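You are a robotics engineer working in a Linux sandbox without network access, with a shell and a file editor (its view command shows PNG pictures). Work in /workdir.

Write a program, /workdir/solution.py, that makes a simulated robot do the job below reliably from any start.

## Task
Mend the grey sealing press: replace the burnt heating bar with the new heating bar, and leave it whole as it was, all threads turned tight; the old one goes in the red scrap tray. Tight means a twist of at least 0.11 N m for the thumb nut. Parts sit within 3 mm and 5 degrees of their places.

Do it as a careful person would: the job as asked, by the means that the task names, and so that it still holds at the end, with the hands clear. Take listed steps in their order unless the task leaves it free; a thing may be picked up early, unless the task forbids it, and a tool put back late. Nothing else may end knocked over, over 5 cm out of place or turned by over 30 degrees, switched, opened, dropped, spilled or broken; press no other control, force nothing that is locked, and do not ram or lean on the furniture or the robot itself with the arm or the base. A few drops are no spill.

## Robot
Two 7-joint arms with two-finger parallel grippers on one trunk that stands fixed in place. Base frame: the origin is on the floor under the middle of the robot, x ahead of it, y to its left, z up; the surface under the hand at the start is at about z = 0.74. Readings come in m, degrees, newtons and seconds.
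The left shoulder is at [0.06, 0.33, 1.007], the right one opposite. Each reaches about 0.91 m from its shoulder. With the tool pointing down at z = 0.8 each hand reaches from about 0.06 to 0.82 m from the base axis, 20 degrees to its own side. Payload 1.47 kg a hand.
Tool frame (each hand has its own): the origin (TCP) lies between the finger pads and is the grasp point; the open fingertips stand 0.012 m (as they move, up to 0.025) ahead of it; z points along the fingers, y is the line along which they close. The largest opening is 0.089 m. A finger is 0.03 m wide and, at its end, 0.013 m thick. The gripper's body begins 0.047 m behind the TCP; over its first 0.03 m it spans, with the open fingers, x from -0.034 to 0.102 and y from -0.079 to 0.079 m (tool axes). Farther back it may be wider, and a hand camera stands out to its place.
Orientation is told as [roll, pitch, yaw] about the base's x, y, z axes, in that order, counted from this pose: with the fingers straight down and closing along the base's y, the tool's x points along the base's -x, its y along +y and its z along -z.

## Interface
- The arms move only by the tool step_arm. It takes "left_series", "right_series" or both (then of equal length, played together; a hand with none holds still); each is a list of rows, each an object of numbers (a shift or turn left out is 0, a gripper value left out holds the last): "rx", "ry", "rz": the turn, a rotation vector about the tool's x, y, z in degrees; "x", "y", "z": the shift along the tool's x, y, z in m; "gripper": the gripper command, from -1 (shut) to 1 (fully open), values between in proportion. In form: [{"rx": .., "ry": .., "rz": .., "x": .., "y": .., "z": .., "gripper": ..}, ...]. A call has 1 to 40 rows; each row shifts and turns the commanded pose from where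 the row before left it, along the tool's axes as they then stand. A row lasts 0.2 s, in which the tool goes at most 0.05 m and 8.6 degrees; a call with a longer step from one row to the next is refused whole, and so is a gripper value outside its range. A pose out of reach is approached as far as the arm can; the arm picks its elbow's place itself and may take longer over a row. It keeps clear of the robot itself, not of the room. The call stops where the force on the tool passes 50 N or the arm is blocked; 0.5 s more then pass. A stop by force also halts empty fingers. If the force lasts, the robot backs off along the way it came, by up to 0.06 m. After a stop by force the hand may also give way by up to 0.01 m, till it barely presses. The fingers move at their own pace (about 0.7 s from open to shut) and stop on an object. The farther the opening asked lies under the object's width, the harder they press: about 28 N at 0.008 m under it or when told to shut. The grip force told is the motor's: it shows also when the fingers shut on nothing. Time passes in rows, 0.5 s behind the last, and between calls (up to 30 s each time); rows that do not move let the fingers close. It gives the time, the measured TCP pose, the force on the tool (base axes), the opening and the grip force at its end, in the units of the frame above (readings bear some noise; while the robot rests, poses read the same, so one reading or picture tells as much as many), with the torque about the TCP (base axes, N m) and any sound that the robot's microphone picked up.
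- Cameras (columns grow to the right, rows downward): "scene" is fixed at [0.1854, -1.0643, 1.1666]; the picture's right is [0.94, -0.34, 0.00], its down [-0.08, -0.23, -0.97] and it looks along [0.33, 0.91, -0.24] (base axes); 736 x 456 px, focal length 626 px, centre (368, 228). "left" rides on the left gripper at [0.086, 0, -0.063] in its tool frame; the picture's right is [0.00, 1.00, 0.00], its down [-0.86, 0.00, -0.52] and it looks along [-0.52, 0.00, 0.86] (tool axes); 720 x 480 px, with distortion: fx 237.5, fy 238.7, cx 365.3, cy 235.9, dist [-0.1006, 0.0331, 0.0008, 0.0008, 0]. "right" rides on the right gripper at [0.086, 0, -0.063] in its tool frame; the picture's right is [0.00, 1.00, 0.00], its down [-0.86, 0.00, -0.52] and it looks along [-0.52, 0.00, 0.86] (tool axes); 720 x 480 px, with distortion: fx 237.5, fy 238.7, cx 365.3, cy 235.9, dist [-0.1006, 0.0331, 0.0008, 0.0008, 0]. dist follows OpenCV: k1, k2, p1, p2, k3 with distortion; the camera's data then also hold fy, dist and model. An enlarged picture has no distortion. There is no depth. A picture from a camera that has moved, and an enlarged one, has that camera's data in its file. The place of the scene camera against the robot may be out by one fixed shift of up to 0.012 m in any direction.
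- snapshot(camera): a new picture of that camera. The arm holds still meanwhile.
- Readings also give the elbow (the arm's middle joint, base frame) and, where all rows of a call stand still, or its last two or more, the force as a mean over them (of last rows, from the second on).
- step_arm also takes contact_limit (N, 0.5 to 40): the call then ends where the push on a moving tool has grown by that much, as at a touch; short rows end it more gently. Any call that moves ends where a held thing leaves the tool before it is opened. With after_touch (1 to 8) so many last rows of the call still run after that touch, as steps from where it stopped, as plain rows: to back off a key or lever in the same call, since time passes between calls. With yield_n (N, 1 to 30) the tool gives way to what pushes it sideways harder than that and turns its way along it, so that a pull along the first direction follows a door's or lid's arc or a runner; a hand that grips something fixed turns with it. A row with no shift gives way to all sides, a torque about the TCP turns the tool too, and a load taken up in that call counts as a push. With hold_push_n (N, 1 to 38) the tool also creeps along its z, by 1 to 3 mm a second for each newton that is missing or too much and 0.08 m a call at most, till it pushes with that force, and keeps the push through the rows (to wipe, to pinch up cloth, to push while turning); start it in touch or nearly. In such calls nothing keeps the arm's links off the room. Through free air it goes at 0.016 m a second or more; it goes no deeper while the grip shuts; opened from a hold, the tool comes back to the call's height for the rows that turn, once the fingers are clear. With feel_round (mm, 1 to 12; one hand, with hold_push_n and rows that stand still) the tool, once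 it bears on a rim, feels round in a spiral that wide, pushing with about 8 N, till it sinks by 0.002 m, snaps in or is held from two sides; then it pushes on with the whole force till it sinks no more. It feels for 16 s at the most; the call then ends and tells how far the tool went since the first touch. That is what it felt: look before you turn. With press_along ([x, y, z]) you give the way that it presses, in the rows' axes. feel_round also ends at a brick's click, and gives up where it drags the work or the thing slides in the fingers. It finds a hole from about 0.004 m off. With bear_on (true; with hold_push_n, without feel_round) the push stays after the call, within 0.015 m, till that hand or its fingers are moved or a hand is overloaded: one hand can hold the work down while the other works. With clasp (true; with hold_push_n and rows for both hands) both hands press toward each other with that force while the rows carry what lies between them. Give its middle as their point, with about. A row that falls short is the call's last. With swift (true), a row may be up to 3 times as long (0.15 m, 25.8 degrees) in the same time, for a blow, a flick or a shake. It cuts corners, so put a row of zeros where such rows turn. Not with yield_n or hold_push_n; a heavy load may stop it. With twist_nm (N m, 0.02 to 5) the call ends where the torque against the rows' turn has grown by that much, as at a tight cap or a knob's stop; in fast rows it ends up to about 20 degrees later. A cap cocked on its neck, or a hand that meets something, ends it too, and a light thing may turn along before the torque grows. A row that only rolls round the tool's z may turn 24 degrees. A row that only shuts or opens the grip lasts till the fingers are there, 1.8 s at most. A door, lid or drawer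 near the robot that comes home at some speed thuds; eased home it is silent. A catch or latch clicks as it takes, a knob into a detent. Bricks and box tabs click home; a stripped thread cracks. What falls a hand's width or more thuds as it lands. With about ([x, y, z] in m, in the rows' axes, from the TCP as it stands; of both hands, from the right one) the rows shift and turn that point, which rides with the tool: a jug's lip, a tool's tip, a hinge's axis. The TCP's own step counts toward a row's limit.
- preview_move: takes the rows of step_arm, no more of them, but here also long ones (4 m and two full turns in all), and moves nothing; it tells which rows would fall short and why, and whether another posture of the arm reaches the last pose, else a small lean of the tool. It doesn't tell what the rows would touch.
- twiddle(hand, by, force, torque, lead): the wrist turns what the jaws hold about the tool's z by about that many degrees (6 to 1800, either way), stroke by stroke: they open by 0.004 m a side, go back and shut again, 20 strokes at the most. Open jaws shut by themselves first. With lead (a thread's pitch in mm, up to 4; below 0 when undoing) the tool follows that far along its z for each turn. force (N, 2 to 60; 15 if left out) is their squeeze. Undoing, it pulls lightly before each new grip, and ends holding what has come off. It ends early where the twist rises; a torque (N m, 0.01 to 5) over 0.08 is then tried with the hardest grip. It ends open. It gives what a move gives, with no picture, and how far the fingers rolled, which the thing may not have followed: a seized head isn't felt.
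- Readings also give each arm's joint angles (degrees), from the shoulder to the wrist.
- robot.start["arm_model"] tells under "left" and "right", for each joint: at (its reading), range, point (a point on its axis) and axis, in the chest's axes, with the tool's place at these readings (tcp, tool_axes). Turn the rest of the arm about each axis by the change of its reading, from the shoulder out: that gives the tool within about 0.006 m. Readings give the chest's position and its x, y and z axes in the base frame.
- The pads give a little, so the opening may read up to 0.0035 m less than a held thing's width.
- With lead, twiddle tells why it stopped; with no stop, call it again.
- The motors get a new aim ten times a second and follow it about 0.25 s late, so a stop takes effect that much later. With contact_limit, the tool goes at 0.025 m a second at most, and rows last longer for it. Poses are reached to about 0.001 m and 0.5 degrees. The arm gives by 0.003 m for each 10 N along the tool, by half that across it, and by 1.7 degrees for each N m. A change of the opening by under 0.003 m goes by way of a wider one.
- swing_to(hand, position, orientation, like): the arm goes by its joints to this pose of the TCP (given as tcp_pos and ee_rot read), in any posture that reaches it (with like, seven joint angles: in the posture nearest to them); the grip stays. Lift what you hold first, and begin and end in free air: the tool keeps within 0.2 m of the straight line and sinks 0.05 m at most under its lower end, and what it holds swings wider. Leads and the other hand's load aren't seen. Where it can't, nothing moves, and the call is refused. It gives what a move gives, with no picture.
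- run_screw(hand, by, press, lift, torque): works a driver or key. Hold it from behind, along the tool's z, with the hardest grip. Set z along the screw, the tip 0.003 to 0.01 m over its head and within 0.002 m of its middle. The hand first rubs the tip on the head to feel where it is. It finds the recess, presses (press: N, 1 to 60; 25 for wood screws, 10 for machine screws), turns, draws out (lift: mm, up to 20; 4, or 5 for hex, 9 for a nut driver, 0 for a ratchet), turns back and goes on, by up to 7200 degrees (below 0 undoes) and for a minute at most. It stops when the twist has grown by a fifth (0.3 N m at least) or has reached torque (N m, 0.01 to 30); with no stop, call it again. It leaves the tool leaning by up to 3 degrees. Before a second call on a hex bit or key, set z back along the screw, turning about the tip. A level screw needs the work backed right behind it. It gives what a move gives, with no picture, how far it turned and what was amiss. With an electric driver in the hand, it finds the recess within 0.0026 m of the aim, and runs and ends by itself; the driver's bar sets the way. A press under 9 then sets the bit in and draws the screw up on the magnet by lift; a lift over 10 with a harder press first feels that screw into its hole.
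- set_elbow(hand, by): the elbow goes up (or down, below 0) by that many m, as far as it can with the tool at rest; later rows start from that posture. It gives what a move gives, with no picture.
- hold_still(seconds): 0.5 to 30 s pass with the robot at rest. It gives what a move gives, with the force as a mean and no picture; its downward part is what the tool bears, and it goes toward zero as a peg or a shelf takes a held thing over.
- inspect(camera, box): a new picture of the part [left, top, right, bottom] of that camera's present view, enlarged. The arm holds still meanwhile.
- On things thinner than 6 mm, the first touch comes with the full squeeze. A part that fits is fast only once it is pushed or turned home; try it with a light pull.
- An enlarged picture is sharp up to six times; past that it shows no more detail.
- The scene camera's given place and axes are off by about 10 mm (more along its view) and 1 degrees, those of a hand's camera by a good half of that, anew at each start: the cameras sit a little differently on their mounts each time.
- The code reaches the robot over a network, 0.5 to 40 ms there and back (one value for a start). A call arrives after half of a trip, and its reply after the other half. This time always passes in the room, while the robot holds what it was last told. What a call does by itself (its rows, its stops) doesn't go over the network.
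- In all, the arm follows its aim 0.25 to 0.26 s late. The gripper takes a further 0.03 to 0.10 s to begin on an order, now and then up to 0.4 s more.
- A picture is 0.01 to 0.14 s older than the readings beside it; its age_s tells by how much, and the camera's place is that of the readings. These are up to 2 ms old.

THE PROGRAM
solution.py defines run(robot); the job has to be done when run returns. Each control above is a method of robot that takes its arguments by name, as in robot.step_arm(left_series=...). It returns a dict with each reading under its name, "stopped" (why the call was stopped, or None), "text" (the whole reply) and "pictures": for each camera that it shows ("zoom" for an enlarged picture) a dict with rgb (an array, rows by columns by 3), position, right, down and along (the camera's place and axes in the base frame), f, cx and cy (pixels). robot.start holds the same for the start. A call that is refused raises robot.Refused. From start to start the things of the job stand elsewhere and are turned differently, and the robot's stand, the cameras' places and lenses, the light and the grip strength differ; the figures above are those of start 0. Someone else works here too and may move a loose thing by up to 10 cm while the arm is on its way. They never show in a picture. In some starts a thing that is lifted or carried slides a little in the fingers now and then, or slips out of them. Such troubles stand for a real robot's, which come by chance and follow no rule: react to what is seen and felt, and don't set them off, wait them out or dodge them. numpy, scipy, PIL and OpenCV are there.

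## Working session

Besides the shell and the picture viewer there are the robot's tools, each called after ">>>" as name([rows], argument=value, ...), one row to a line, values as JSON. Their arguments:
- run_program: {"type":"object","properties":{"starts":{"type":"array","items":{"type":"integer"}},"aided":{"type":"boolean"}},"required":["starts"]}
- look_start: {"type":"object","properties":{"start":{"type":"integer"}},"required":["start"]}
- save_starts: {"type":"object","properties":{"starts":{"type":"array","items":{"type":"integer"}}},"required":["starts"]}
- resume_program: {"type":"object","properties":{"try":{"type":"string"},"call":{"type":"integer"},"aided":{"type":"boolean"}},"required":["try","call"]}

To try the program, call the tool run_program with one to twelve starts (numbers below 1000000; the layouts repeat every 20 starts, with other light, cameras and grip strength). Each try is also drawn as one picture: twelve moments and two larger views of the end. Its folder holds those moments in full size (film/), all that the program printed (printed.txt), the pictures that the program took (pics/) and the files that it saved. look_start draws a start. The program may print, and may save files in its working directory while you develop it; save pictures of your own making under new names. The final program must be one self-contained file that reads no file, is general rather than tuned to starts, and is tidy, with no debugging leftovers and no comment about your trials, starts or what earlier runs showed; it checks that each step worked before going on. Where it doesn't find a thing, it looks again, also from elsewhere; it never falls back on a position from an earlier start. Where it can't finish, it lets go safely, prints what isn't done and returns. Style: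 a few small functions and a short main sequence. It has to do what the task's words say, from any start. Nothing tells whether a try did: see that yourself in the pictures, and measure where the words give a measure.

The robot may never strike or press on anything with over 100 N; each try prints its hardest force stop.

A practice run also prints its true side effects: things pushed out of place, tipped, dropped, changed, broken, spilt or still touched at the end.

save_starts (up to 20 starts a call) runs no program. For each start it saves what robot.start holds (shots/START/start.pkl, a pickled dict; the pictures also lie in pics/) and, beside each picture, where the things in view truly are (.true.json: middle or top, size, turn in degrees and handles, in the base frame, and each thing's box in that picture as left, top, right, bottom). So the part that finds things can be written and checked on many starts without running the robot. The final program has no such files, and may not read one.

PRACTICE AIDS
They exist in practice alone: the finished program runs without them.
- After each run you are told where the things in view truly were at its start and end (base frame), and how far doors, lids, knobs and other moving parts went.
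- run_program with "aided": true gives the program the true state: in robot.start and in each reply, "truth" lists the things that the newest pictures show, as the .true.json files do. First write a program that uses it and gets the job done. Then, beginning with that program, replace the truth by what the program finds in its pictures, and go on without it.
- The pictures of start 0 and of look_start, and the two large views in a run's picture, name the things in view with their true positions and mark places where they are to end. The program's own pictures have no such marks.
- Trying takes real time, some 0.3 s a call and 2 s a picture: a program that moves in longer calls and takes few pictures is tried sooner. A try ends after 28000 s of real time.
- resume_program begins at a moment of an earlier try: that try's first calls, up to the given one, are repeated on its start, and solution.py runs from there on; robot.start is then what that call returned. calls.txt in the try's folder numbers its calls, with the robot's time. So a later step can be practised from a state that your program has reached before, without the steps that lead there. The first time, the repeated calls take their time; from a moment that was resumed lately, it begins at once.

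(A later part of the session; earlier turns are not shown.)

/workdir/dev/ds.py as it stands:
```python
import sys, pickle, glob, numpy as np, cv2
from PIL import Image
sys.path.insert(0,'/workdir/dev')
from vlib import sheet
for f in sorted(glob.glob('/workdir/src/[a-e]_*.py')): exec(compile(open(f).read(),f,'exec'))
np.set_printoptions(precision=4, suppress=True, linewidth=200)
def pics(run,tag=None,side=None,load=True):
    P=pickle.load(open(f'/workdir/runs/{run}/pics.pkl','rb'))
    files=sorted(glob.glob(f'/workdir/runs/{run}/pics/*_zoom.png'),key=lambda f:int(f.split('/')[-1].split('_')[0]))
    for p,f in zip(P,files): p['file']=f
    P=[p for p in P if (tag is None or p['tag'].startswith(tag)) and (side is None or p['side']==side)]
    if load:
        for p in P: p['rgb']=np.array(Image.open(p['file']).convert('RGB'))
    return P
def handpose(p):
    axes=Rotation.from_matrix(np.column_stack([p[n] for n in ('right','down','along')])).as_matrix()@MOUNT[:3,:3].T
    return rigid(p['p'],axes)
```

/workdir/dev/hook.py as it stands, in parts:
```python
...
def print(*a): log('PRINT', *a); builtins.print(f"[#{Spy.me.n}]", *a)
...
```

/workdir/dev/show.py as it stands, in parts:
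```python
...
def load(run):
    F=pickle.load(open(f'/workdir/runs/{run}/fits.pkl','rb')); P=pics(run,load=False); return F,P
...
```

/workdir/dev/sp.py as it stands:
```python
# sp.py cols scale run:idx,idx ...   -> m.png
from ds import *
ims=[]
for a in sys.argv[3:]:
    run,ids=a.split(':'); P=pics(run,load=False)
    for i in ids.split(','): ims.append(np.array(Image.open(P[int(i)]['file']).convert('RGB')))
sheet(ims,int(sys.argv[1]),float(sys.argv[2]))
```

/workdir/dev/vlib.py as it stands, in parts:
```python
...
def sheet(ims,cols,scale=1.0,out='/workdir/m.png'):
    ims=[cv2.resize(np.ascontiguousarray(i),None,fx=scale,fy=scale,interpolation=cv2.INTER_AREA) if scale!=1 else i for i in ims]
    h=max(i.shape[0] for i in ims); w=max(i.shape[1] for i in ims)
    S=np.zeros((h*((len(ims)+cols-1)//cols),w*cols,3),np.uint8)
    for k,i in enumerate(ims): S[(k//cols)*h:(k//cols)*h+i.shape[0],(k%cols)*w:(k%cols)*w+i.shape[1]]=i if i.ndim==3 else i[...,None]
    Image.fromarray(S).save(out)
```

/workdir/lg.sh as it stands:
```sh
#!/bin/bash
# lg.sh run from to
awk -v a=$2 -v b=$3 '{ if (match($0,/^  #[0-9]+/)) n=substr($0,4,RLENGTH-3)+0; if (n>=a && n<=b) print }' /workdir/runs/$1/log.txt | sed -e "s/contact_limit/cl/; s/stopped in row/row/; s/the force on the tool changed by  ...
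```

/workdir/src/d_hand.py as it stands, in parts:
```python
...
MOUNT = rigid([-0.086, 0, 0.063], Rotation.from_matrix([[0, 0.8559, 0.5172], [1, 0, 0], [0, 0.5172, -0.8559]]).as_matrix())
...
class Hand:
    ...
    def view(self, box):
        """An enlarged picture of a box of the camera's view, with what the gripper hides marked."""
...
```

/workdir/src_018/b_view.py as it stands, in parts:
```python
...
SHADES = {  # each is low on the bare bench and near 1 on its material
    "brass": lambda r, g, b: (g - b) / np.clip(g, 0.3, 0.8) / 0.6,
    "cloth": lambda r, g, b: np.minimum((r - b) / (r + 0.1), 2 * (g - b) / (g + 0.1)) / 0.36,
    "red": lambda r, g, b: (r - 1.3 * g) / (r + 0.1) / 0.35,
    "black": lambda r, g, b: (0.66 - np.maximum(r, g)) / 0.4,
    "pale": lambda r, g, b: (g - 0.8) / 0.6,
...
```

```bash
cd /workdir; grep -n -E "NUT |HANDOVER|TRUTH|forces|PRINT" runs/023_start100/log.txt | cut -c1-260; ./lg.sh 023_start100 32 52 200;  ./lg.sh 023_start100 322 346 230; cd dev; python -c "
from ds import *
print([(i,p['tag']) for i,p in enumerate(pics('023_start100',load=False)) if p['tag']])
"
```

```text
12:FIT 4 NUT loose [416.2 159.9 739.9] [0.5 0.3 0. ] moved [ 0.2 -0.1 -0.1] agree [0.84] [([0.416, 0.16, 0.748], -52.0, 0), ([0.544, -0.119, 0.748], -32.0, 0)]
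13:FIT 5 NUT flat [416.2 159.8 740. ] [0. 0. 0.] moved [ 0.  -0.1 -0. ] agree [0.83] [([0.416, 0.16, 0.748], -52.0, 0), ([0.544, -0.119, 0.748], -32.0, 0)]
14:NUT left 98.00000000000001
34:TRUTH nut0 {'name': 'thumb nut', 'centre': [0.419, 0.145, 0.748], 'size': [0.023, 0.023, 0.016], 'yaw': -38.0, 'tilt': 0, 'foot_top_z': [0.74, 0.756]}
54:TRUTH nut1 {'name': 'thumb nut', 'centre': [0.44, 0.221, 0.748], 'size': [0.023, 0.023, 0.016], 'yaw': -38.0, 'tilt': 0, 'foot_top_z': [0.74, 0.756]}
74:TRUTH nut2 {'name': 'thumb nut', 'centre': [0.44, 0.206, 0.748], 'size': [0.023, 0.023, 0.016], 'yaw': -35.0, 'tilt': 0, 'foot_top_z': [0.74, 0.756]}
94:TRUTH nut3 {'name': 'thumb nut', 'centre': [0.439, 0.208, 0.752], 'size': [0.023, 0.023, 0.016], 'yaw': 8.0, 'tilt': 90, 'foot_top_z': [0.735, 0.768]}
114:TRUTH nut4 {'name': 'thumb nut', 'centre': [0.438, 0.214, 0.748], 'size': [0.023, 0.023, 0.016], 'yaw': 53.0, 'tilt': 180, 'foot_top_z': [0.74, 0.756]}
129:HANDOVER cloth cover 90
138:  forces [('left', [-0.2, -2.6, 1.0], [-19.4, 2.5, 43.5, 129.9, 61.0, 45.8, -20.0]), ('right', [0.7, 1.8, -1.7], [-7.2, -5.6, 37.2, 136.3, 68.2, 44.9, -19.1])]
159:TRUTH cloth cover0 [{'name': 'cloth cover', 'centre': [0.413, -0.037, 0.752], 'size': [0.258, 0.025, 0.012], 'yaw': 99.0, 'tilt': 90, 'foot_top_z': [0.74, 0.765]}]
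169:HANDOVER cloth cover 90
178:  forces [('left', [0.4, 1.4, 0.0], [-0.5, 1.0, 24.1, 129.3, 60.3, 47.5, -18.5]), ('right', [-0.4, -0.9, -0.2], [-62.1, 49.3, 94.8, 141.0, -24.9, 22.3, -134.1])]
198:TRUTH cloth cover1 [{'name': 'cloth cover', 'centre': [0.412, -0.037, 0.746], 'size': [0.258, 0.025, 0.012], 'yaw': 99.0, 'tilt': 180, 'foot_top_z': [0.74, 0.752]}]
208:HANDOVER cloth cover 180
217:  forces [('left', [-0.6, 1.3, 0.3], [-13.7, 19.8, 21.0, 132.6, 92.3, 81.1, -61.7]), ('right', [-0.5, 0.3, -2.3], [-68.4, 107.5, 74.3, 144.8, -46.7, 13.5, -155.3])]
237:TRUTH cloth cover2 [{'name': 'cloth cover', 'centre': [0.413, -0.038, 0.746], 'size': [0.258, 0.025, 0.012], 'yaw': 99.0, 'tilt': 0, 'foot_top_z': [0.74, 0.752]}]
250:HANDOVER press arm 90
259:  forces [('left', [0.9, 0.8, 0.5], [90.6, -30.0, -55.8, 151.7, 33.0, 22.6, -175.5]), ('right', [0.2, -0.7, -1.5], [-11.2, -6.0, 41.0, 136.3, 68.1, 45.2, -19.6])]
266:PRINT the left hand fell short: out of reach
268:PRINT The press is not mended: the left hand fell short: out of reach
272:PRINT the left hand fell short: out of reach; trying again
276:PRINT the left hand fell short: out of reach; trying again
280:PRINT the left hand fell short: out of reach; trying again
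284:PRINT the left hand fell short: out of reach; trying again
288:PRINT the left hand fell short: out of reach; trying again
 #32 t=537.4 l 1 p=[0.4178 0.1496 0.8016] r=[-0.2 -20.1 98.3] F=[0.7 0.1 0.4] Tz=-0.01 w=0.0401 q=[-1.7 15.6 36.2] 
 #33 t=539.9 l 10 {'cl': 4} p=[0.4172 0.1501 0.7713] r=[-0.2 -20.1 98.3] F=[-0.3 0.5 0.2] Tz=0.0 w=0.0401 q=[-0.2 20.1 34.1] 
 #34 t=541.0 l 1 g p=[0.4177 0.1499 0.7716] r=[-0.2 -20.1 98.3] F=[0.6 0.6 -0.2] Tz=0.02 w=0.0228 q=[-0.2 20.2 34.1] 
 #35 t=542.4 l 4 p=[0.4175 0.1502 0.7869] r=[-0.2 -20.1 98.3] F=[0.4 -0.1 0.5] Tz=0.0 w=0.0228 q=[-0.9 17.7 35.1] 
 #36 t=544.9 l 10 p=[0.4135 0.1756 0.7839] r=[0. 50.2 98.] F=[-0.1 0.4 -0.9] Tz=0.01 w=0.0228 q=[-48.6 16.3 51.8] 
 #37 t=546.1 l 13 {'cl': 3} p=[0.4137 0.1756 0.7805] r=[0.1 50. 98.] F=[0.4 -0.3 0.2] Tz=-0.02 w=0.0228 q=[-48.1 17.2 51.4] STOP row 3 (left hand): force
 #39 t=547.0 l 1 g p=[0.414 0.176 0.7803] r=[0. 49.9 98.] F=[-0.8 -0.4 0.5] Tz=0.04 w=0.0272 q=[-48.1 17.1 51.4] 
 #40 t=548.0 l 1 g p=[0.4139 0.176 0.7803] r=[0. 49.9 98.] F=[0.2 -0.3 0.4] Tz=0.03 w=0.0401 q=[-48.1 17.1 51.4] 
 #41 t=549.3 l 4 p=[0.4134 0.1762 0.8099] r=[0. 49.8 98.1] F=[-0.4 0.1 -0.1] Tz=0.03 w=0.0401 q=[-50.1 7.7 53.1] 
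 #42 t=550.8 l 5 p=[0.4139 0.1756 0.9002] r=[-0.1 49.8 98.] F=[0.1 0. -0.1] Tz=-0.01 w=0.0401 q=[-50.5 -18.4 49.1] 
 #43 t=552.7 l 7 p=[0.4138 0.1759 0.8992] r=[-0.4 -0.1 98.2] F=[0.5 1.3 -0.7] Tz=-0.01 w=0.0401 q=[-54.9 -40. 71.8] 
 #44 t=554.0 l 1 g p=[0.4137 0.1759 0.8993] r=[-0.2 0.1 98.1] F=[-0.4 0. -0.6] Tz=0.04 w=0.0888 q=[-55. -39.7 71.7] 
 #45 t=556.0 l 7 p=[0.3925 0.2384 0.8993] r=[0.1 0.3 60.3] F=[0.2 1.2 -1.1] Tz=0.0 w=0.0888 q=[-45.5 -35.3 57.4] 
 #48 t=558.3 l 3 p=[0.4969 0.1786 0.9005] r=[0. -0.1 60.] F=[0. 0.5 0.4] Tz=-0.03 w=0.0888 q=[-82.4 -20.7 96.9] 
 #51 t=560.6 l 3 p=[0.4142 0.1561 0.8998] r=[-0.2 -0.1 60.] F=[-0.6 0.1 0.8] Tz=0.01 w=0.0888 q=[-47.4 -27.9 69.6] 
 #324 t=996.5 r 2 p=[0.5961 -0.4106 0.8995] r=[-0.2 0.1 173.9] F=[-0.7 0.1 0.1] Tz=-0.01 w=0.0891 q=[-31.8 19. 25.8] 
 #325 t=997.4 r 1 g p=[0.5961 -0.4107 0.8997] r=[-0.2 0.1 173.9] F=[0.3 -0.1 0.2] Tz=0.02 w=0.0699 q=[-31.8 19. 25.8] 
 #326 t=1002.0 r 11 {'cl': 10} p=[0.5962 -0.4106 0.7981] r=[-0.2 0.1 174.] F=[0.5 0.2 -0.3] Tz=0.02 w=0.0699 q=[-30.5 28.8 23.6] 
 #327 t=1002.7 r 1 p=[0.5963 -0.4107 0.7986] r=[-0.2 0.1 173.9] F=[0.8 0.7 -0.1] Tz=0.02 w=0.0699 q=[-30.5 28.7 23.7] 
 #328 t=1004.6 r 7 {'cl': 6} p=[0.5964 -0.4108 0.7733] r=[-0.2 0.1 173.9] F=[-0.2 0.1 1.] Tz=0.0 w=0.0699 q=[-29.5 31.6 22.3] 
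 #329 t=1005.8 r 1 g p=[0.5963 -0.4109 0.7739] r=[-0.2 0.1 173.9] F=[0.5 0.9 -0.1] Tz=0.02 w=0.0309 q=[-29.5 31.5 22.3] 
 #330 t=1007.7 r 7 {'cl': 14} p=[0.5963 -0.4103 0.7938] r=[-0.2 0.1 173.9] F=[0.8 -0.1 -2.6] Tz=0.02 w=0.0309 q=[-30. 29.2 23.1] 
HANDOVER press arm 90
 #331 t=1009.4 r 6 p=[0.5954 -0.4108 0.8998] r=[-0.2 0. 173.9] F=[-0.6 -0.1 -2.6] Tz=0.02 w=0.0309 q=[-31.7 18.9 25.7] 
 #332 t=1012.5 r 12 p=[0.4192 -0.0011 0.9386] r=[-0.1 0.1 -179.8] F=[1. -1.2 -2.9] Tz=-0.02 w=0.0309 q=[-7.7 7.7 52.1] 
 #333 t=1014.2 r 6 p=[0.4201 -0.0001 0.9394] r=[-44.8 0.1 -179.8] F=[-0.3 -0.4 -1.5] Tz=-0.02 w=0.0309 q=[-11.2 -5.8 41.] 
 #334 t=1016.7 l 10 p=[0.3691 0.1519 1.0688] r=[0. 0.1 -0.1] F=[-0.7 0.3 0.7] Tz=0.01 w=0.0889 q=[22.3 -23.8 6.1] 
 #335 t=1017.8 l 1 g p=[0.3692 0.152 1.0689] r=[-0.1 0.1 0.] F=[-0.4 -0.5 0.] Tz=0.0 w=0.0611 q=[22.3 -23.9 6.] 
 #336 t=1020.4 l 10 p=[0.3702 0.0604 0.976] r=[-45. -0.1 0.] F=[0.2 0. 0.2] Tz=-0.01 w=0.0611 q=[69.6 -31.9 -41.1] 
 #337 t=1022.9 l 10 {'cl': 8} p=[0.3693 0.025 0.9407] r=[-44.9 -0.3 -0.1] F=[-0.5 -0.4 -0.3] Tz=-0.04 w=0.0611 q=[90.6 -29.9 -55.8] 
 #338 t=1024.5 l 1 g p=[0.3691 0.0249 0.9409] r=[-45. -0.3 -0.1] F=[0.9 0.8 0.5] Tz=-0.1 w=0.0348 q=[90.6 -30. -55.8] 
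 forces [('left', [0.9, 0.8, 0.5], [90.6, -30.0, -55.8, 151.7, 33.0, 22.6, -175.5]), ('right', [0.2, -0.7, -1.5], [-11.2, -6.0, 41.0, 136.3, 68.1, 45.2, -19.6])]
 #340 t=1025.5 r 1 g p=[0.4197 -0.0002 0.9395] r=[-44.8 0.2 -179.8] F=[-0.3 -0.1 -1.] Tz=0.01 w=0.0505 q=[-11.2 -6. 41.] 
 #341 t=1028.2 r 11 p=[0.42 -0.1269 1.0665] r=[0.1 0.1 179.7] F=[0.1 0.7 0.2] Tz=0.01 w=0.0505 q=[-25.6 -20. 46.4] 
 #342 t=1032.3 r 18 p=[0.3604 -0.449 1.0591] r=[-0.2 -0.1 -60.1] F=[0.3 -0.6 -0.1] Tz=0.02 w=0.0505 q=[-9. -31. -9.5] 
 #343 t=1034.2 l 6 p=[0.3694 0.0249 0.9407] r=[0.2 0.1 0.1] F=[-0.9 0.5 0.] Tz=-0.02 w=0.0348 q=[74.8 -5.5 -29.4] 
STEP put #343 t=1034.2 ['left', '[595.9 -410.6 740.] [0. 0. 174.]']
 #344 t=1039.9 l 33 p=[0.4826 -0.2542 0.8308] r=[0. -0.1 -4.1] F=[0. 0.1 0.6] Tz=-0.01 w=0.0348 q=[57.2 73.6 -14.9] ['left hand out of reach, approached as far as the arm can: row 22 (row 22: the arm is stretched; short by 0.014 m
PRINT the left hand fell short: out of reach
 #345 t=1041.3 l 7 {'cl': 14} p=[0.4825 -0.2536 0.8394] r=[0. -0.2 -4.1] F=[-0.1 0.8 -0.4] Tz=-0.02 w=0.0348 q=[56.5 73.7 -12.5] ['left hand out of reach, approached as far as the arm can: row 4 (row 4: the arm is stretched; short
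PRINT The press is not mended: the left hand fell short: out of reach
 #346 t=1043.3 l 7 {'cl': 14} p=[0.48 -0.2519 0.8591] r=[0. -0.2 -4.1] F=[-0.1 0.3 -0.1] Tz=0.02 w=0.0348 q=[56.1 71.9 -10.2] 
STEP put #346 t=1043.3 ['left', '[595.9 -410.6 740.] [0. 0. 174.]']
[(16, 'tip'), (17, 'nut0'), (18, 'nut0'), (19, 'nut0'), (20, 'nut0'), (21, 'tip'), (22, 'nut1'), (23, 'nut1'), (24, 'nut1'), (25, 'nut1'), (26, 'tip'), (27, 'nut2'), (28, 'nut2'), (29, 'nut2'), (30, 'nut2'), (31, 'tip'), (32, 'nut3'), (33, 'nut3'), (34, 'nut3'), (35, 'nut3'), (36, 'tip'), (37, 'nut4'), (38, 'nut4'), (39, 'nut4'), (40, 'nut4'), (45, 'over'), (46, 'cloth cover0'), (47, 'cloth cover0'), (48, 'cloth cover0'), (49, 'cloth cover0'), (50, 'cloth cover0'), (51, 'over'), (52, 'cloth cover1'), (53, 'cloth cover1'), (54, 'cloth cover1'), (55, 'cloth cover1'), (56, 'cloth cover1'), (57, 'over'), (58, 'cloth cover2'), (59, 'cloth cover2'), (60, 'cloth cover2'), (61, 'cloth cover2'), (62, 'cloth cover2'), (65, 'over')]
```

```bash
cd /workdir; ./lg.sh 023_start100 56 175 150 | grep -E "STOP| g p.*w=0.0[0-3]|TRUTH"; cd dev;  python sp.py 5 0.42 023_start100:16,21,26,31,36,20,32,33,34,35,25,37,38,39,40
```

```text
 #62 t=575.9 l 1 g p=[0.4206 0.1353 0.7705] r=[-0.2 -20. 98.2] F=[0.4 0.3 -0.2] Tz=-0.01 w=0.0001 q=[-76.4 -49.6 109.4] 
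 #65 t=582.2 l 13 {'cl': 3} p=[0.4168 0.1614 0.7672] r=[-0.2 50. 97.9] F=[-0.7 -0.8 0.9] Tz=0.0 w=0.0001 q=[-116. -26.9 120.9] STOP row 10 (left hand)
 #67 t=583.6 l 1 g p=[0.417 0.1616 0.7676] r=[-0.2 50. 98.] F=[1.6 1.1 1.9] Tz=0.01 w=0.0268 q=[-116. -26.8 120.9] 
TRUTH nut1 {'name': 'thumb nut', 'centre': [0.44, 0.221, 0.748], 'size': [0.023, 0.023, 0.016], 'yaw': -38.0, 'tilt': 0, 'foot_top_z': [0.74, 0.756]}
 #90 t=613.1 l 1 g p=[0.4414 0.2125 0.773] r=[0.1 -19.6 97.7] F=[0.1 0.6 0.3] Tz=0.0 w=0.022 q=[-120.5 -17.7 144.9] 
 #93 t=617.6 l 13 {'cl': 3} p=[0.4379 0.2395 0.7824] r=[-1.1 49.3 97.7] F=[-2.5 -0.7 3.6] Tz=0.34 w=0.022 q=[-148.1 -17.7 139.2] STOP row 1 (left hand
 #95 t=618.6 l 1 g p=[0.4376 0.2388 0.7824] r=[-0.6 49.5 97.9] F=[-1.7 -1.3 0.6] Tz=0.24 w=0.0265 q=[-148.2 -17.9 139.2] 
 #96 t=619.5 l 1 g p=[0.4374 0.2387 0.7827] r=[-0.3 49.5 98.1] F=[-2.1 -0.7 3.1] Tz=0.33 w=0.0398 q=[-148.2 -17.9 139.2] 
TRUTH nut2 {'name': 'thumb nut', 'centre': [0.44, 0.206, 0.748], 'size': [0.023, 0.023, 0.016], 'yaw': -35.0, 'tilt': 0, 'foot_top_z': [0.74, 0.756]}
 #118 t=646.7 l 1 g p=[0.441 0.1954 0.7711] r=[0.2 -19.8 97.8] F=[0. -0.1 0.2] Tz=0.0 w=0.0227 q=[-122.3 -18.7 148.8] 
 #121 t=652.8 l 13 {'cl': 3} p=[0.4375 0.2214 0.7703] r=[-0.1 50.2 97.7] F=[0.3 -0.3 0.2] Tz=-0.03 w=0.0227 q=[-147.3 -20.8 141.] STOP row 8 (left han
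 #123 t=653.7 l 1 g p=[0.4374 0.2214 0.7703] r=[-0.1 50.2 97.7] F=[0.6 0. -0.5] Tz=-0.01 w=0.0262 q=[-147.3 -20.8 141.] 
 #124 t=654.6 l 1 g p=[0.4375 0.2214 0.7703] r=[-0.1 50.2 97.7] F=[0. 0.1 0.9] Tz=0.01 w=0.0396 q=[-147.3 -20.8 141.] 
TRUTH nut3 {'name': 'thumb nut', 'centre': [0.439, 0.208, 0.752], 'size': [0.023, 0.023, 0.016], 'yaw': 8.0, 'tilt': 90, 'foot_top_z': [0.735, 0.768]}
 #142 t=673.1 l 1 g p=[0.4387 0.205 0.9004] r=[-0.1 -0.3 98.1] F=[-0.9 -0.3 1.3] Tz=-0.02 w=0.0398 q=[-125.8 10.2 145.] 
 #146 t=682.1 l 1 g p=[0.4394 0.2053 0.7734] r=[0.3 0. 98.1] F=[0.5 -0.1 0.2] Tz=-0.02 w=0.0219 q=[-128.5 -10.7 148.1] 
 #149 t=688.2 l 13 {'cl': 3} p=[0.437 0.2236 0.77] r=[-0.4 50.1 97.6] F=[0.5 0.9 0.2] Tz=-0.01 w=0.0219 q=[-146.1 -21.1 139.5] STOP row 9 (left hand):
 #151 t=689.1 l 1 g p=[0.4369 0.2236 0.77] r=[-0.4 50.1 97.7] F=[0.8 0. -1.2] Tz=-0.05 w=0.0268 q=[-146.1 -21.1 139.5] 
TRUTH nut4 {'name': 'thumb nut', 'centre': [0.438, 0.214, 0.748], 'size': [0.023, 0.023, 0.016], 'yaw': 53.0, 'tilt': 180, 'foot_top_z': [0.74, 0.756]
```

View /workdir/m.png

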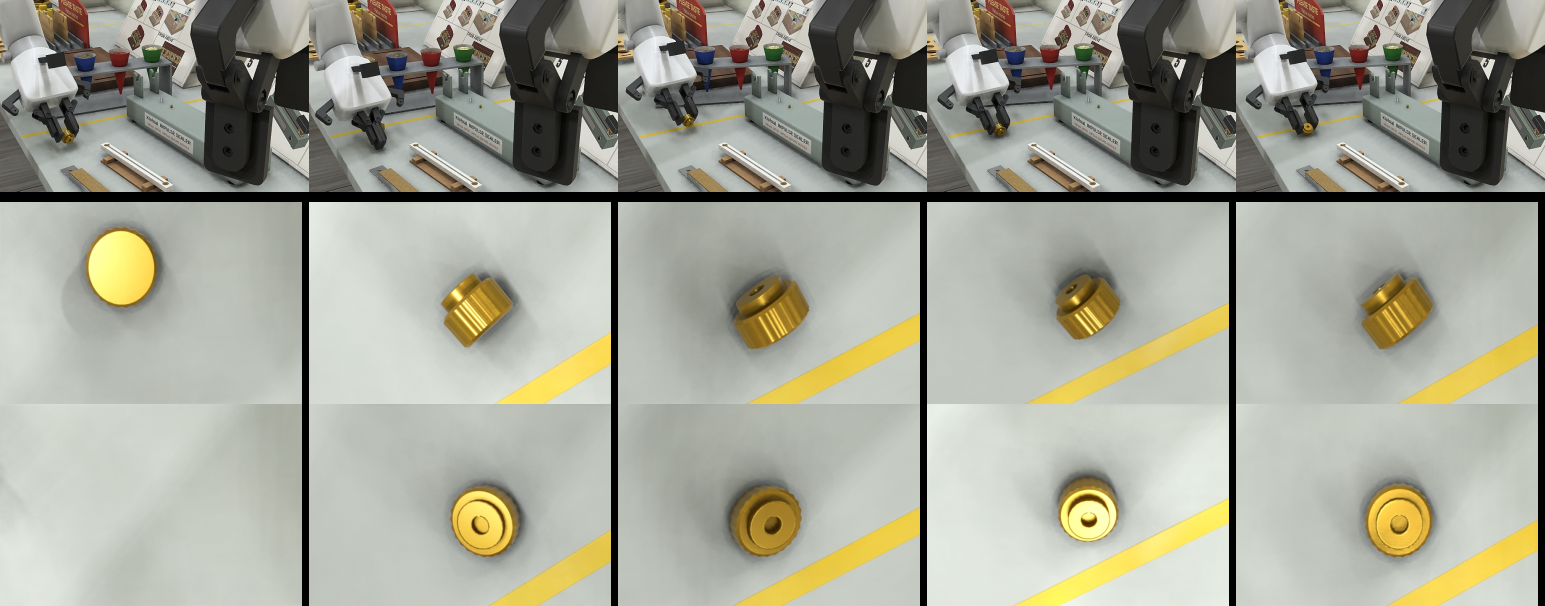

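```bash
cd /workdir/dev;  python sp.py 3 0.7 023_start100:46,48,50,52,54,56 
```

```text
(no output)
```

View /workdir/m.png

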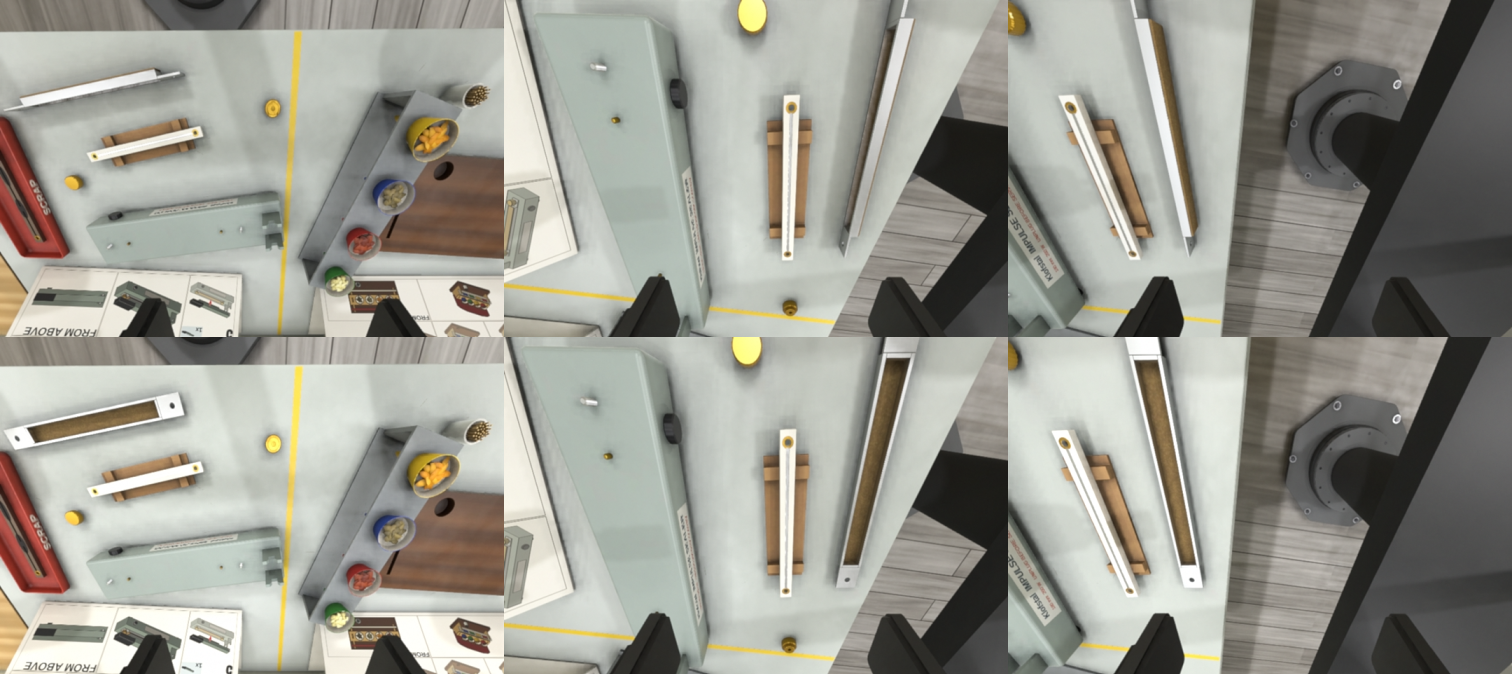

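```bash
cd /workdir/dev; python -c "
from ds import *
for r in ('018_start1','018_start0','018_start14'):
  print(r,[(i,p['side'][0]) for i,p in enumerate(pics(r,load=False)) if list(p['box'])==[120,0,600,320]])
"; python sp.py 2 0.95 019_start101:137,138 019_start106:38,39
```

```text
018_start1 [(2, 'l'), (7, 'r'), (10, 'l'), (11, 'r'), (107, 'l'), (108, 'r'), (113, 'l'), (114, 'r'), (119, 'l'), (120, 'r'), (127, 'l'), (128, 'r'), (133, 'l'), (134, 'r'), (139, 'l'), (140, 'r'), (147, 'l'), (148, 'r'), (151, 'l'), (152, 'r'), (157, 'l'), (158, 'r'), (163, 'l'), (164, 'r'), (171, 'l'), (172, 'r'), (177, 'l'), (178, 'r'), (183, 'l'), (184, 'r'), (191, 'l'), (192, 'r'), (197, 'l'), (198, 'r'), (203, 'l'), (204, 'r')]
018_start0 [(2, 'l'), (7, 'r'), (10, 'l'), (11, 'r'), (81, 'l'), (82, 'r')]
018_start14 [(2, 'l'), (7, 'r'), (10, 'l'), (11, 'r'), (25, 'l'), (26, 'r'), (37, 'l'), (38, 'r')]
```

View /workdir/m.png

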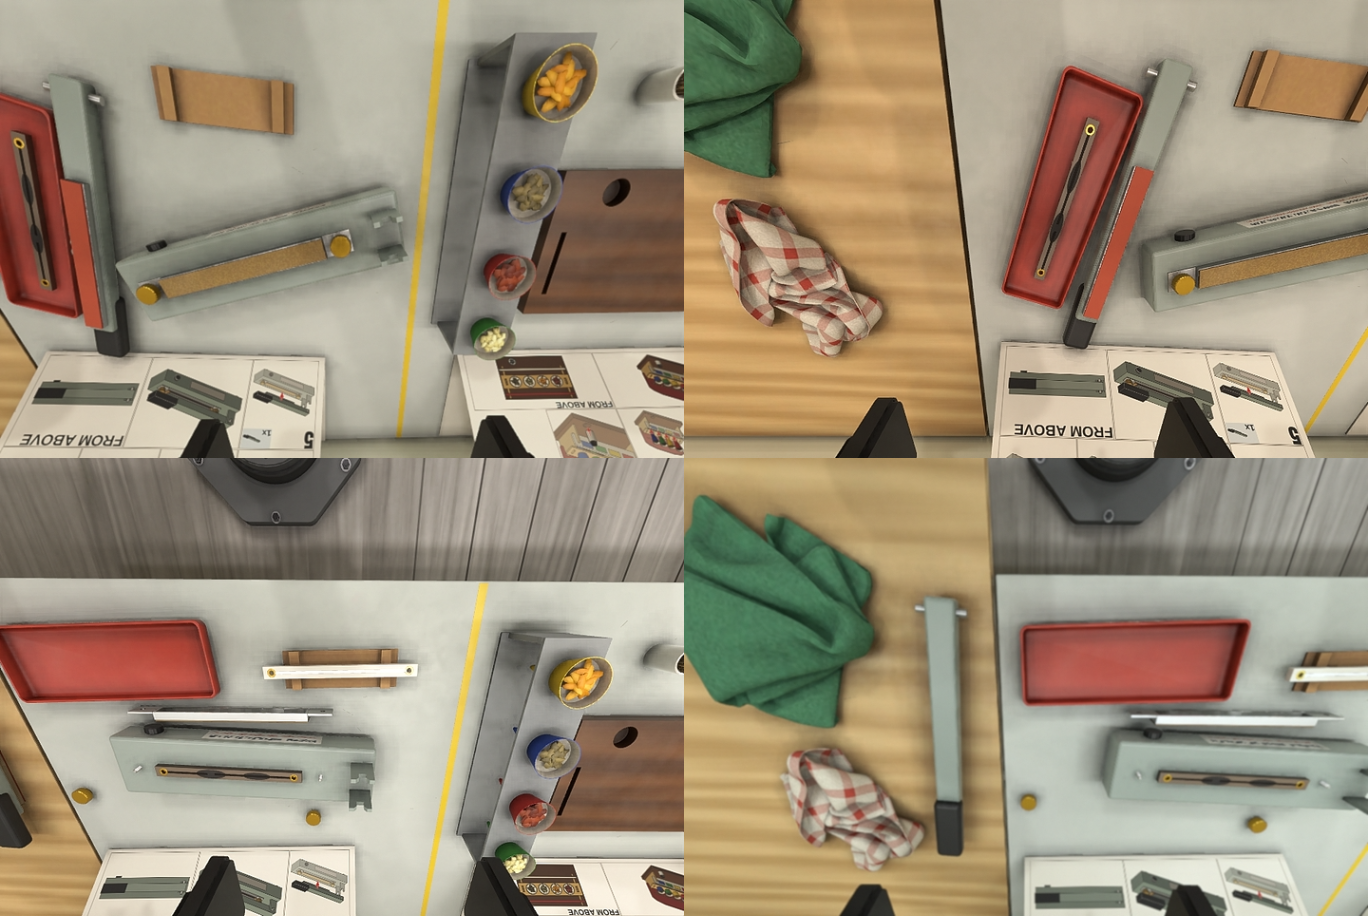

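```bash
cd /workdir/dev; python sp.py 3 0.7 018_start1:107,108,113 018_start0:81 018_start14:37,38
```

```text
(no output)
```

View /workdir/m.png

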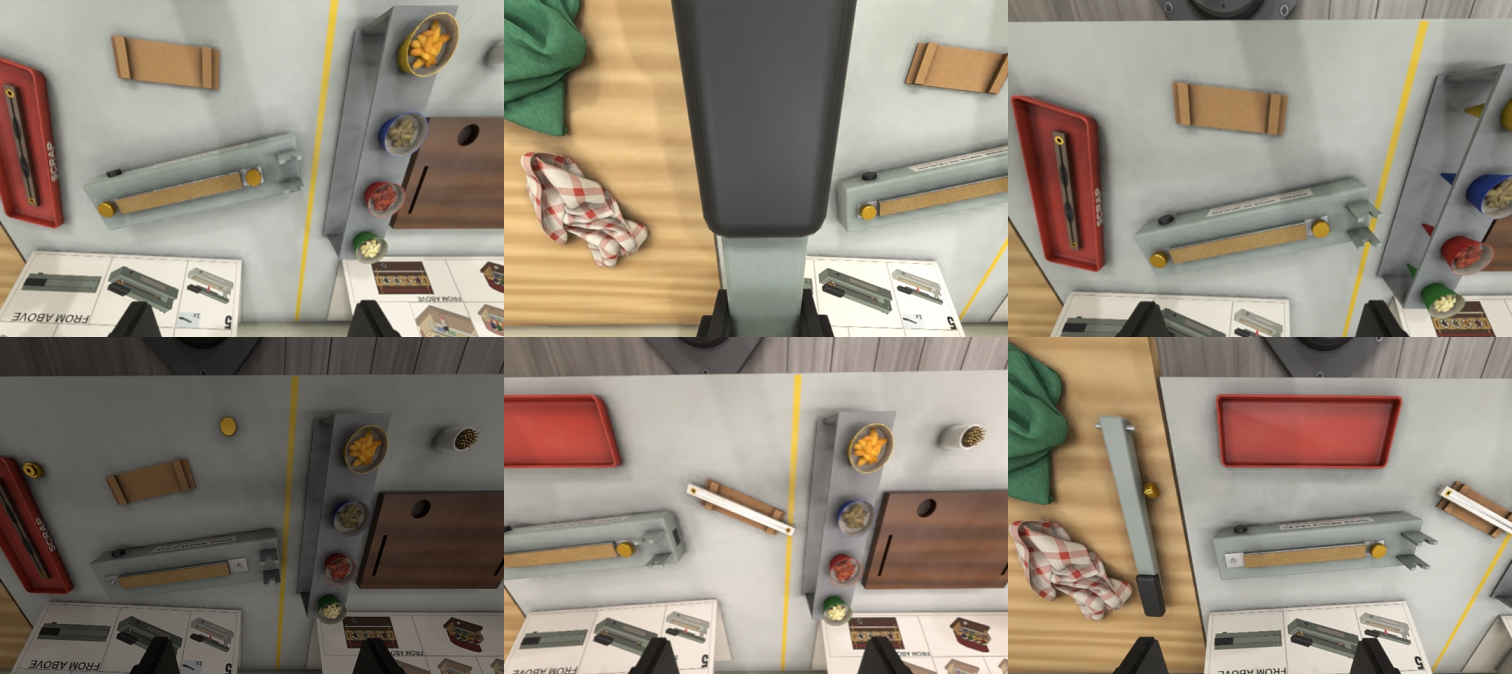

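```bash
cd /workdir/dev; python sp.py 2 0.8 018_start1:171,172 ; cd ..; for r in runs/018_* runs/019_*; do echo "$r: $(grep -E 'slipped|left the tool' $r/log.txt | cut -c1-150 | tr '\n' '|')"; done
```

```text
runs/018_start0: PRINT the thumb nut slipped out of the right hand; trying again|  #514 t=653.7 l 1 g  p=[0.3604 0.4495 1.0603] r=[-0.2 -0.1 59.9] F=[-0.2 -0.5 -0.3] Tz=-0.01 w=0.0889 q=[  3.6 -32.9 -19. ] STOP stopped in row 1 (ri|
runs/018_start1:   #424 t=551.6 l 5  p=[0.3832 0.0766 0.8996] r=[-0.2  0.1 84.1] F=[ 0.6  0.4 -0.6] Tz=-0.04 w=0.0001 q=[ 9.  -7.1 28.7] STOP stopped in row 5 (left ha|PRINT the new heating bar slipped out of the left hand; trying again|  #977 t=1290.7 r 10  p=[0.425  0.1106 0.9033] r=[  0.1  -0.2 -77.9] F=[ 0.5  0.4 -1. ] Tz=-0.02 w=0.0002 q=[51.5 22.7 -1.2] STOP stopped in row 10 (r|PRINT the press arm slipped out of the right hand; trying again|  #978 t=1291.4 l 1 g  p=[0.3588 0.4506 1.0606] r=[-0.1  0.  59.9] F=[-0.1  0.2  0.2] Tz=0.01 w=0.0888 q=[ -6.1 -31.5 -12. ] STOP stopped in row 1 (ri|
runs/018_start12:   #1272 t=1613.7 r 9  p=[0.4191 0.0434 0.9573] r=[  0.3  -0.2 -26.3] F=[ 1.1 -0.5  0. ] Tz=-0.02 w=0.0 q=[36.2  9.5 10.7] STOP stopped in row 6 (right|PRINT the press arm slipped out of the right hand; trying again|
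runs/018_start14: PRINT the thumb nut slipped out of the right hand; trying again|  #173 t=227.4 l 1 g  p=[0.3606 0.4506 1.0587] r=[-0.2 -0.1 59.9] F=[0.3 0.3 0.3] Tz=-0.01 w=0.0891 q=[  0.2 -32.2 -16.7] STOP stopped in row 1 (right|
runs/018_start3: 
runs/018_start6: 
runs/019_start100: 
runs/019_start101:   #828 t=1172.9 r 39  p=[ 0.4973 -0.1885  0.8386] r=[  0.   -0.3 147.3] F=[-0.7  0.5 -0.1] Tz=0.01 w=0.0002 q=[-18.3  11.1  36.6] STOP stopped in row |PRINT the press arm slipped out of the right hand; trying again|
runs/019_start103: 
runs/019_start106:   #240 t=371.6 l 7 {'contact_limit': 14} p=[0.6167 0.1595 0.8557] r=[ -0.1  -0.1 139.6] F=[ 0.2  0.3 -0.4] Tz=0.0 w=0.0002 q=[10.4 28.2  7.8] STOP sto|PRINT the thumb nut slipped out of the left hand; trying again|  #292 t=446.4 r 34  p=[0.4995 0.0368 0.8159] r=[  0.1  -0.2 -94.4] F=[ 0.7 -0.8  0.1] Tz=0.02 w=0.0001 q=[ 9.4 35.4 35.7] STOP stopped in row 12 (rig|PRINT the cloth cover slipped out of the right hand; trying again|
runs/019_start112: 
runs/019_start114: 
```

View /workdir/m.png

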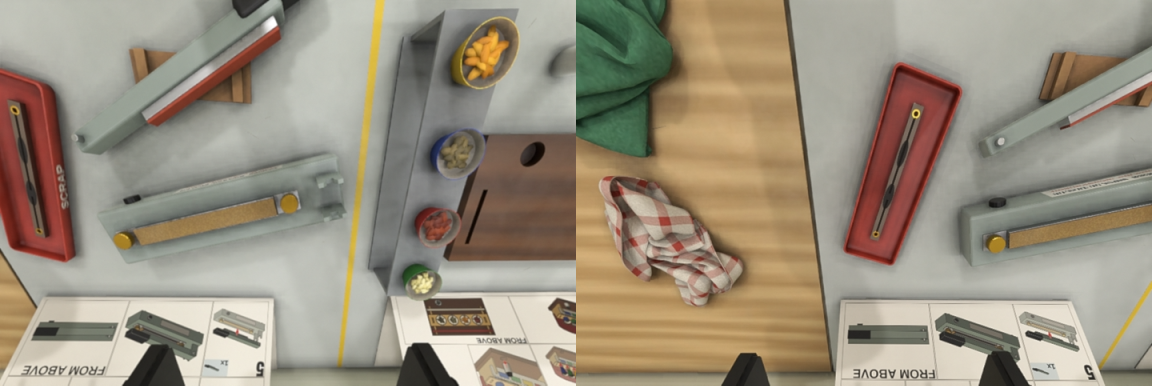

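```bash
cd /workdir/dev; cat vlib.py | head -30; cat > lv.py <<'E'
from ds import *
_cache={}
def views_of(run,ids):
    if run not in _cache:
        P=pics(run,load=False); F=pickle.load(open(f'/workdir/runs/{run}/fits.pkl','rb')); cal={}
        for f in F:
            if f['name']!='FINGERS':
                for i,cam,tint,hid in f['views']: cal[P[i]['side']]=(np.linalg.inv(handpose(P[i]))@cam,tint)
        for f in F:
            if f['name']=='FINGERS':
                i,cam,tint,hid=f['views'][0]; cal[P[i]['side']]=(np.linalg.inv(f['frame'])@MOUNT,tint)
        _cache[run]=P,cal
    P,cal=_cache[run]; out=[]
    for i in ids:
        p=dict(P[i]); p['rgb']=np.array(Image.open(p['file']).convert('RGB')); mount,tint=cal[p['side']]
        h=Hand.__new__(Hand); h.pose=handpose(p); h.mount,h.tint,h.width=mount,tint,p['w']; h.picture=lambda box:p
        v=h.view(None); v.p=p; out.append(v)
    return out
def truth(v,name): return [t for t in v.p['truth'] or [] if t['name']==name and 'centre' in t]
def fmt(f): return f"{(f[:3, 3] * 1000).round(1)} {Rotation.from_matrix(f[:3, :3]).as_euler('xyz', degrees=True).round(1)}"
E
cat > t5.py <<'E'
from lv import *
V=views_of('023_start100',[46,48,54])+views_of('019_start106',[38,39])+views_of('019_start101',[137,138])+views_of('018_start1',[171])+views_of('018_start14',[38])
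ims=[]
for v in V:
    r,g,b=np.moveaxis(v.rgb,-1,0)
    ims.append((np.dstack([np.clip((g-1.05)/0.35,0,1),np.clip(SHADES['cloth'](r,g,b),0,1),np.clip(SHADES['green'](r,g,b),0,1)])*255).astype(np.uint8))
sheet(ims,3,0.7)
E
python t5.py
```

```text
import numpy as np, cv2, pickle, json, glob
from PIL import Image
np.set_printoptions(precision=4, suppress=True, linewidth=160)
def loadpic(path):
    d=json.load(open(path[:-4]+'.json')); d={k:(np.array(v) if isinstance(v,list) else v) for k,v in d.items()}
    d['rgb']=np.array(Image.open(path).convert('RGB')); return d
def project(pic,P):
    d=np.asarray(P)-pic['position']; z=d@pic['along']; zz=np.maximum(z,1e-6); x=d@pic['right']/zz; y=d@pic['down']/zz
    ok=z>0.01
    if 'dist' in pic:
        k1,k2,p1,p2,k3=pic['dist']; r2=x*x+y*y; k=1+k1*r2+k2*r2*r2; ok=ok&(r2<5)
        x,y=x*k+2*p1*x*y+p2*(r2+2*x*x), y*k+p1*(r2+2*y*y)+2*p2*x*y
    return np.stack([np.where(ok,pic['cx']+pic['f']*x,-1e4),np.where(ok,pic['cy']+pic.get('fy',pic['f'])*y,-1e4)],-1)
def ortho(pic,z,x0,x1,y0,y1,res):
    xs=np.arange(x1,x0,-res); ys=np.arange(y1,y0,-res)
    X,Y=np.meshgrid(xs,ys,indexing='ij'); uv=project(pic,np.stack([X,Y,np.full_like(X,z)],-1)).astype(np.float32)
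    return cv2.remap(pic['rgb'],uv[...,0],uv[...,1],cv2.INTER_LINEAR)
def meta(run):
    M=pickle.load(open(f'/workdir/runs/{run}/meta.pkl','rb'))
    for m in M: m['rgb']=cv2.imdecode(np.frombuffer(m.pop('png'),np.uint8),1)
    return M
def sheet(ims,cols,scale=1.0,out='/workdir/m.png'):
    ims=[cv2.resize(np.ascontiguousarray(i),None,fx=scale,fy=scale,interpolation=cv2.INTER_AREA) if scale!=1 else i for i in ims]
    h=max(i.shape[0] for i in ims); w=max(i.shape[1] for i in ims)
    S=np.zeros((h*((len(ims)+cols-1)//cols),w*cols,3),np.uint8)
    for k,i in enumerate(ims): S[(k//cols)*h:(k//cols)*h+i.shape[0],(k%cols)*w:(k%cols)*w+i.shape[1]]=i if i.ndim==3 else i[...,None]
    Image.fromarray(S).save(out)
```

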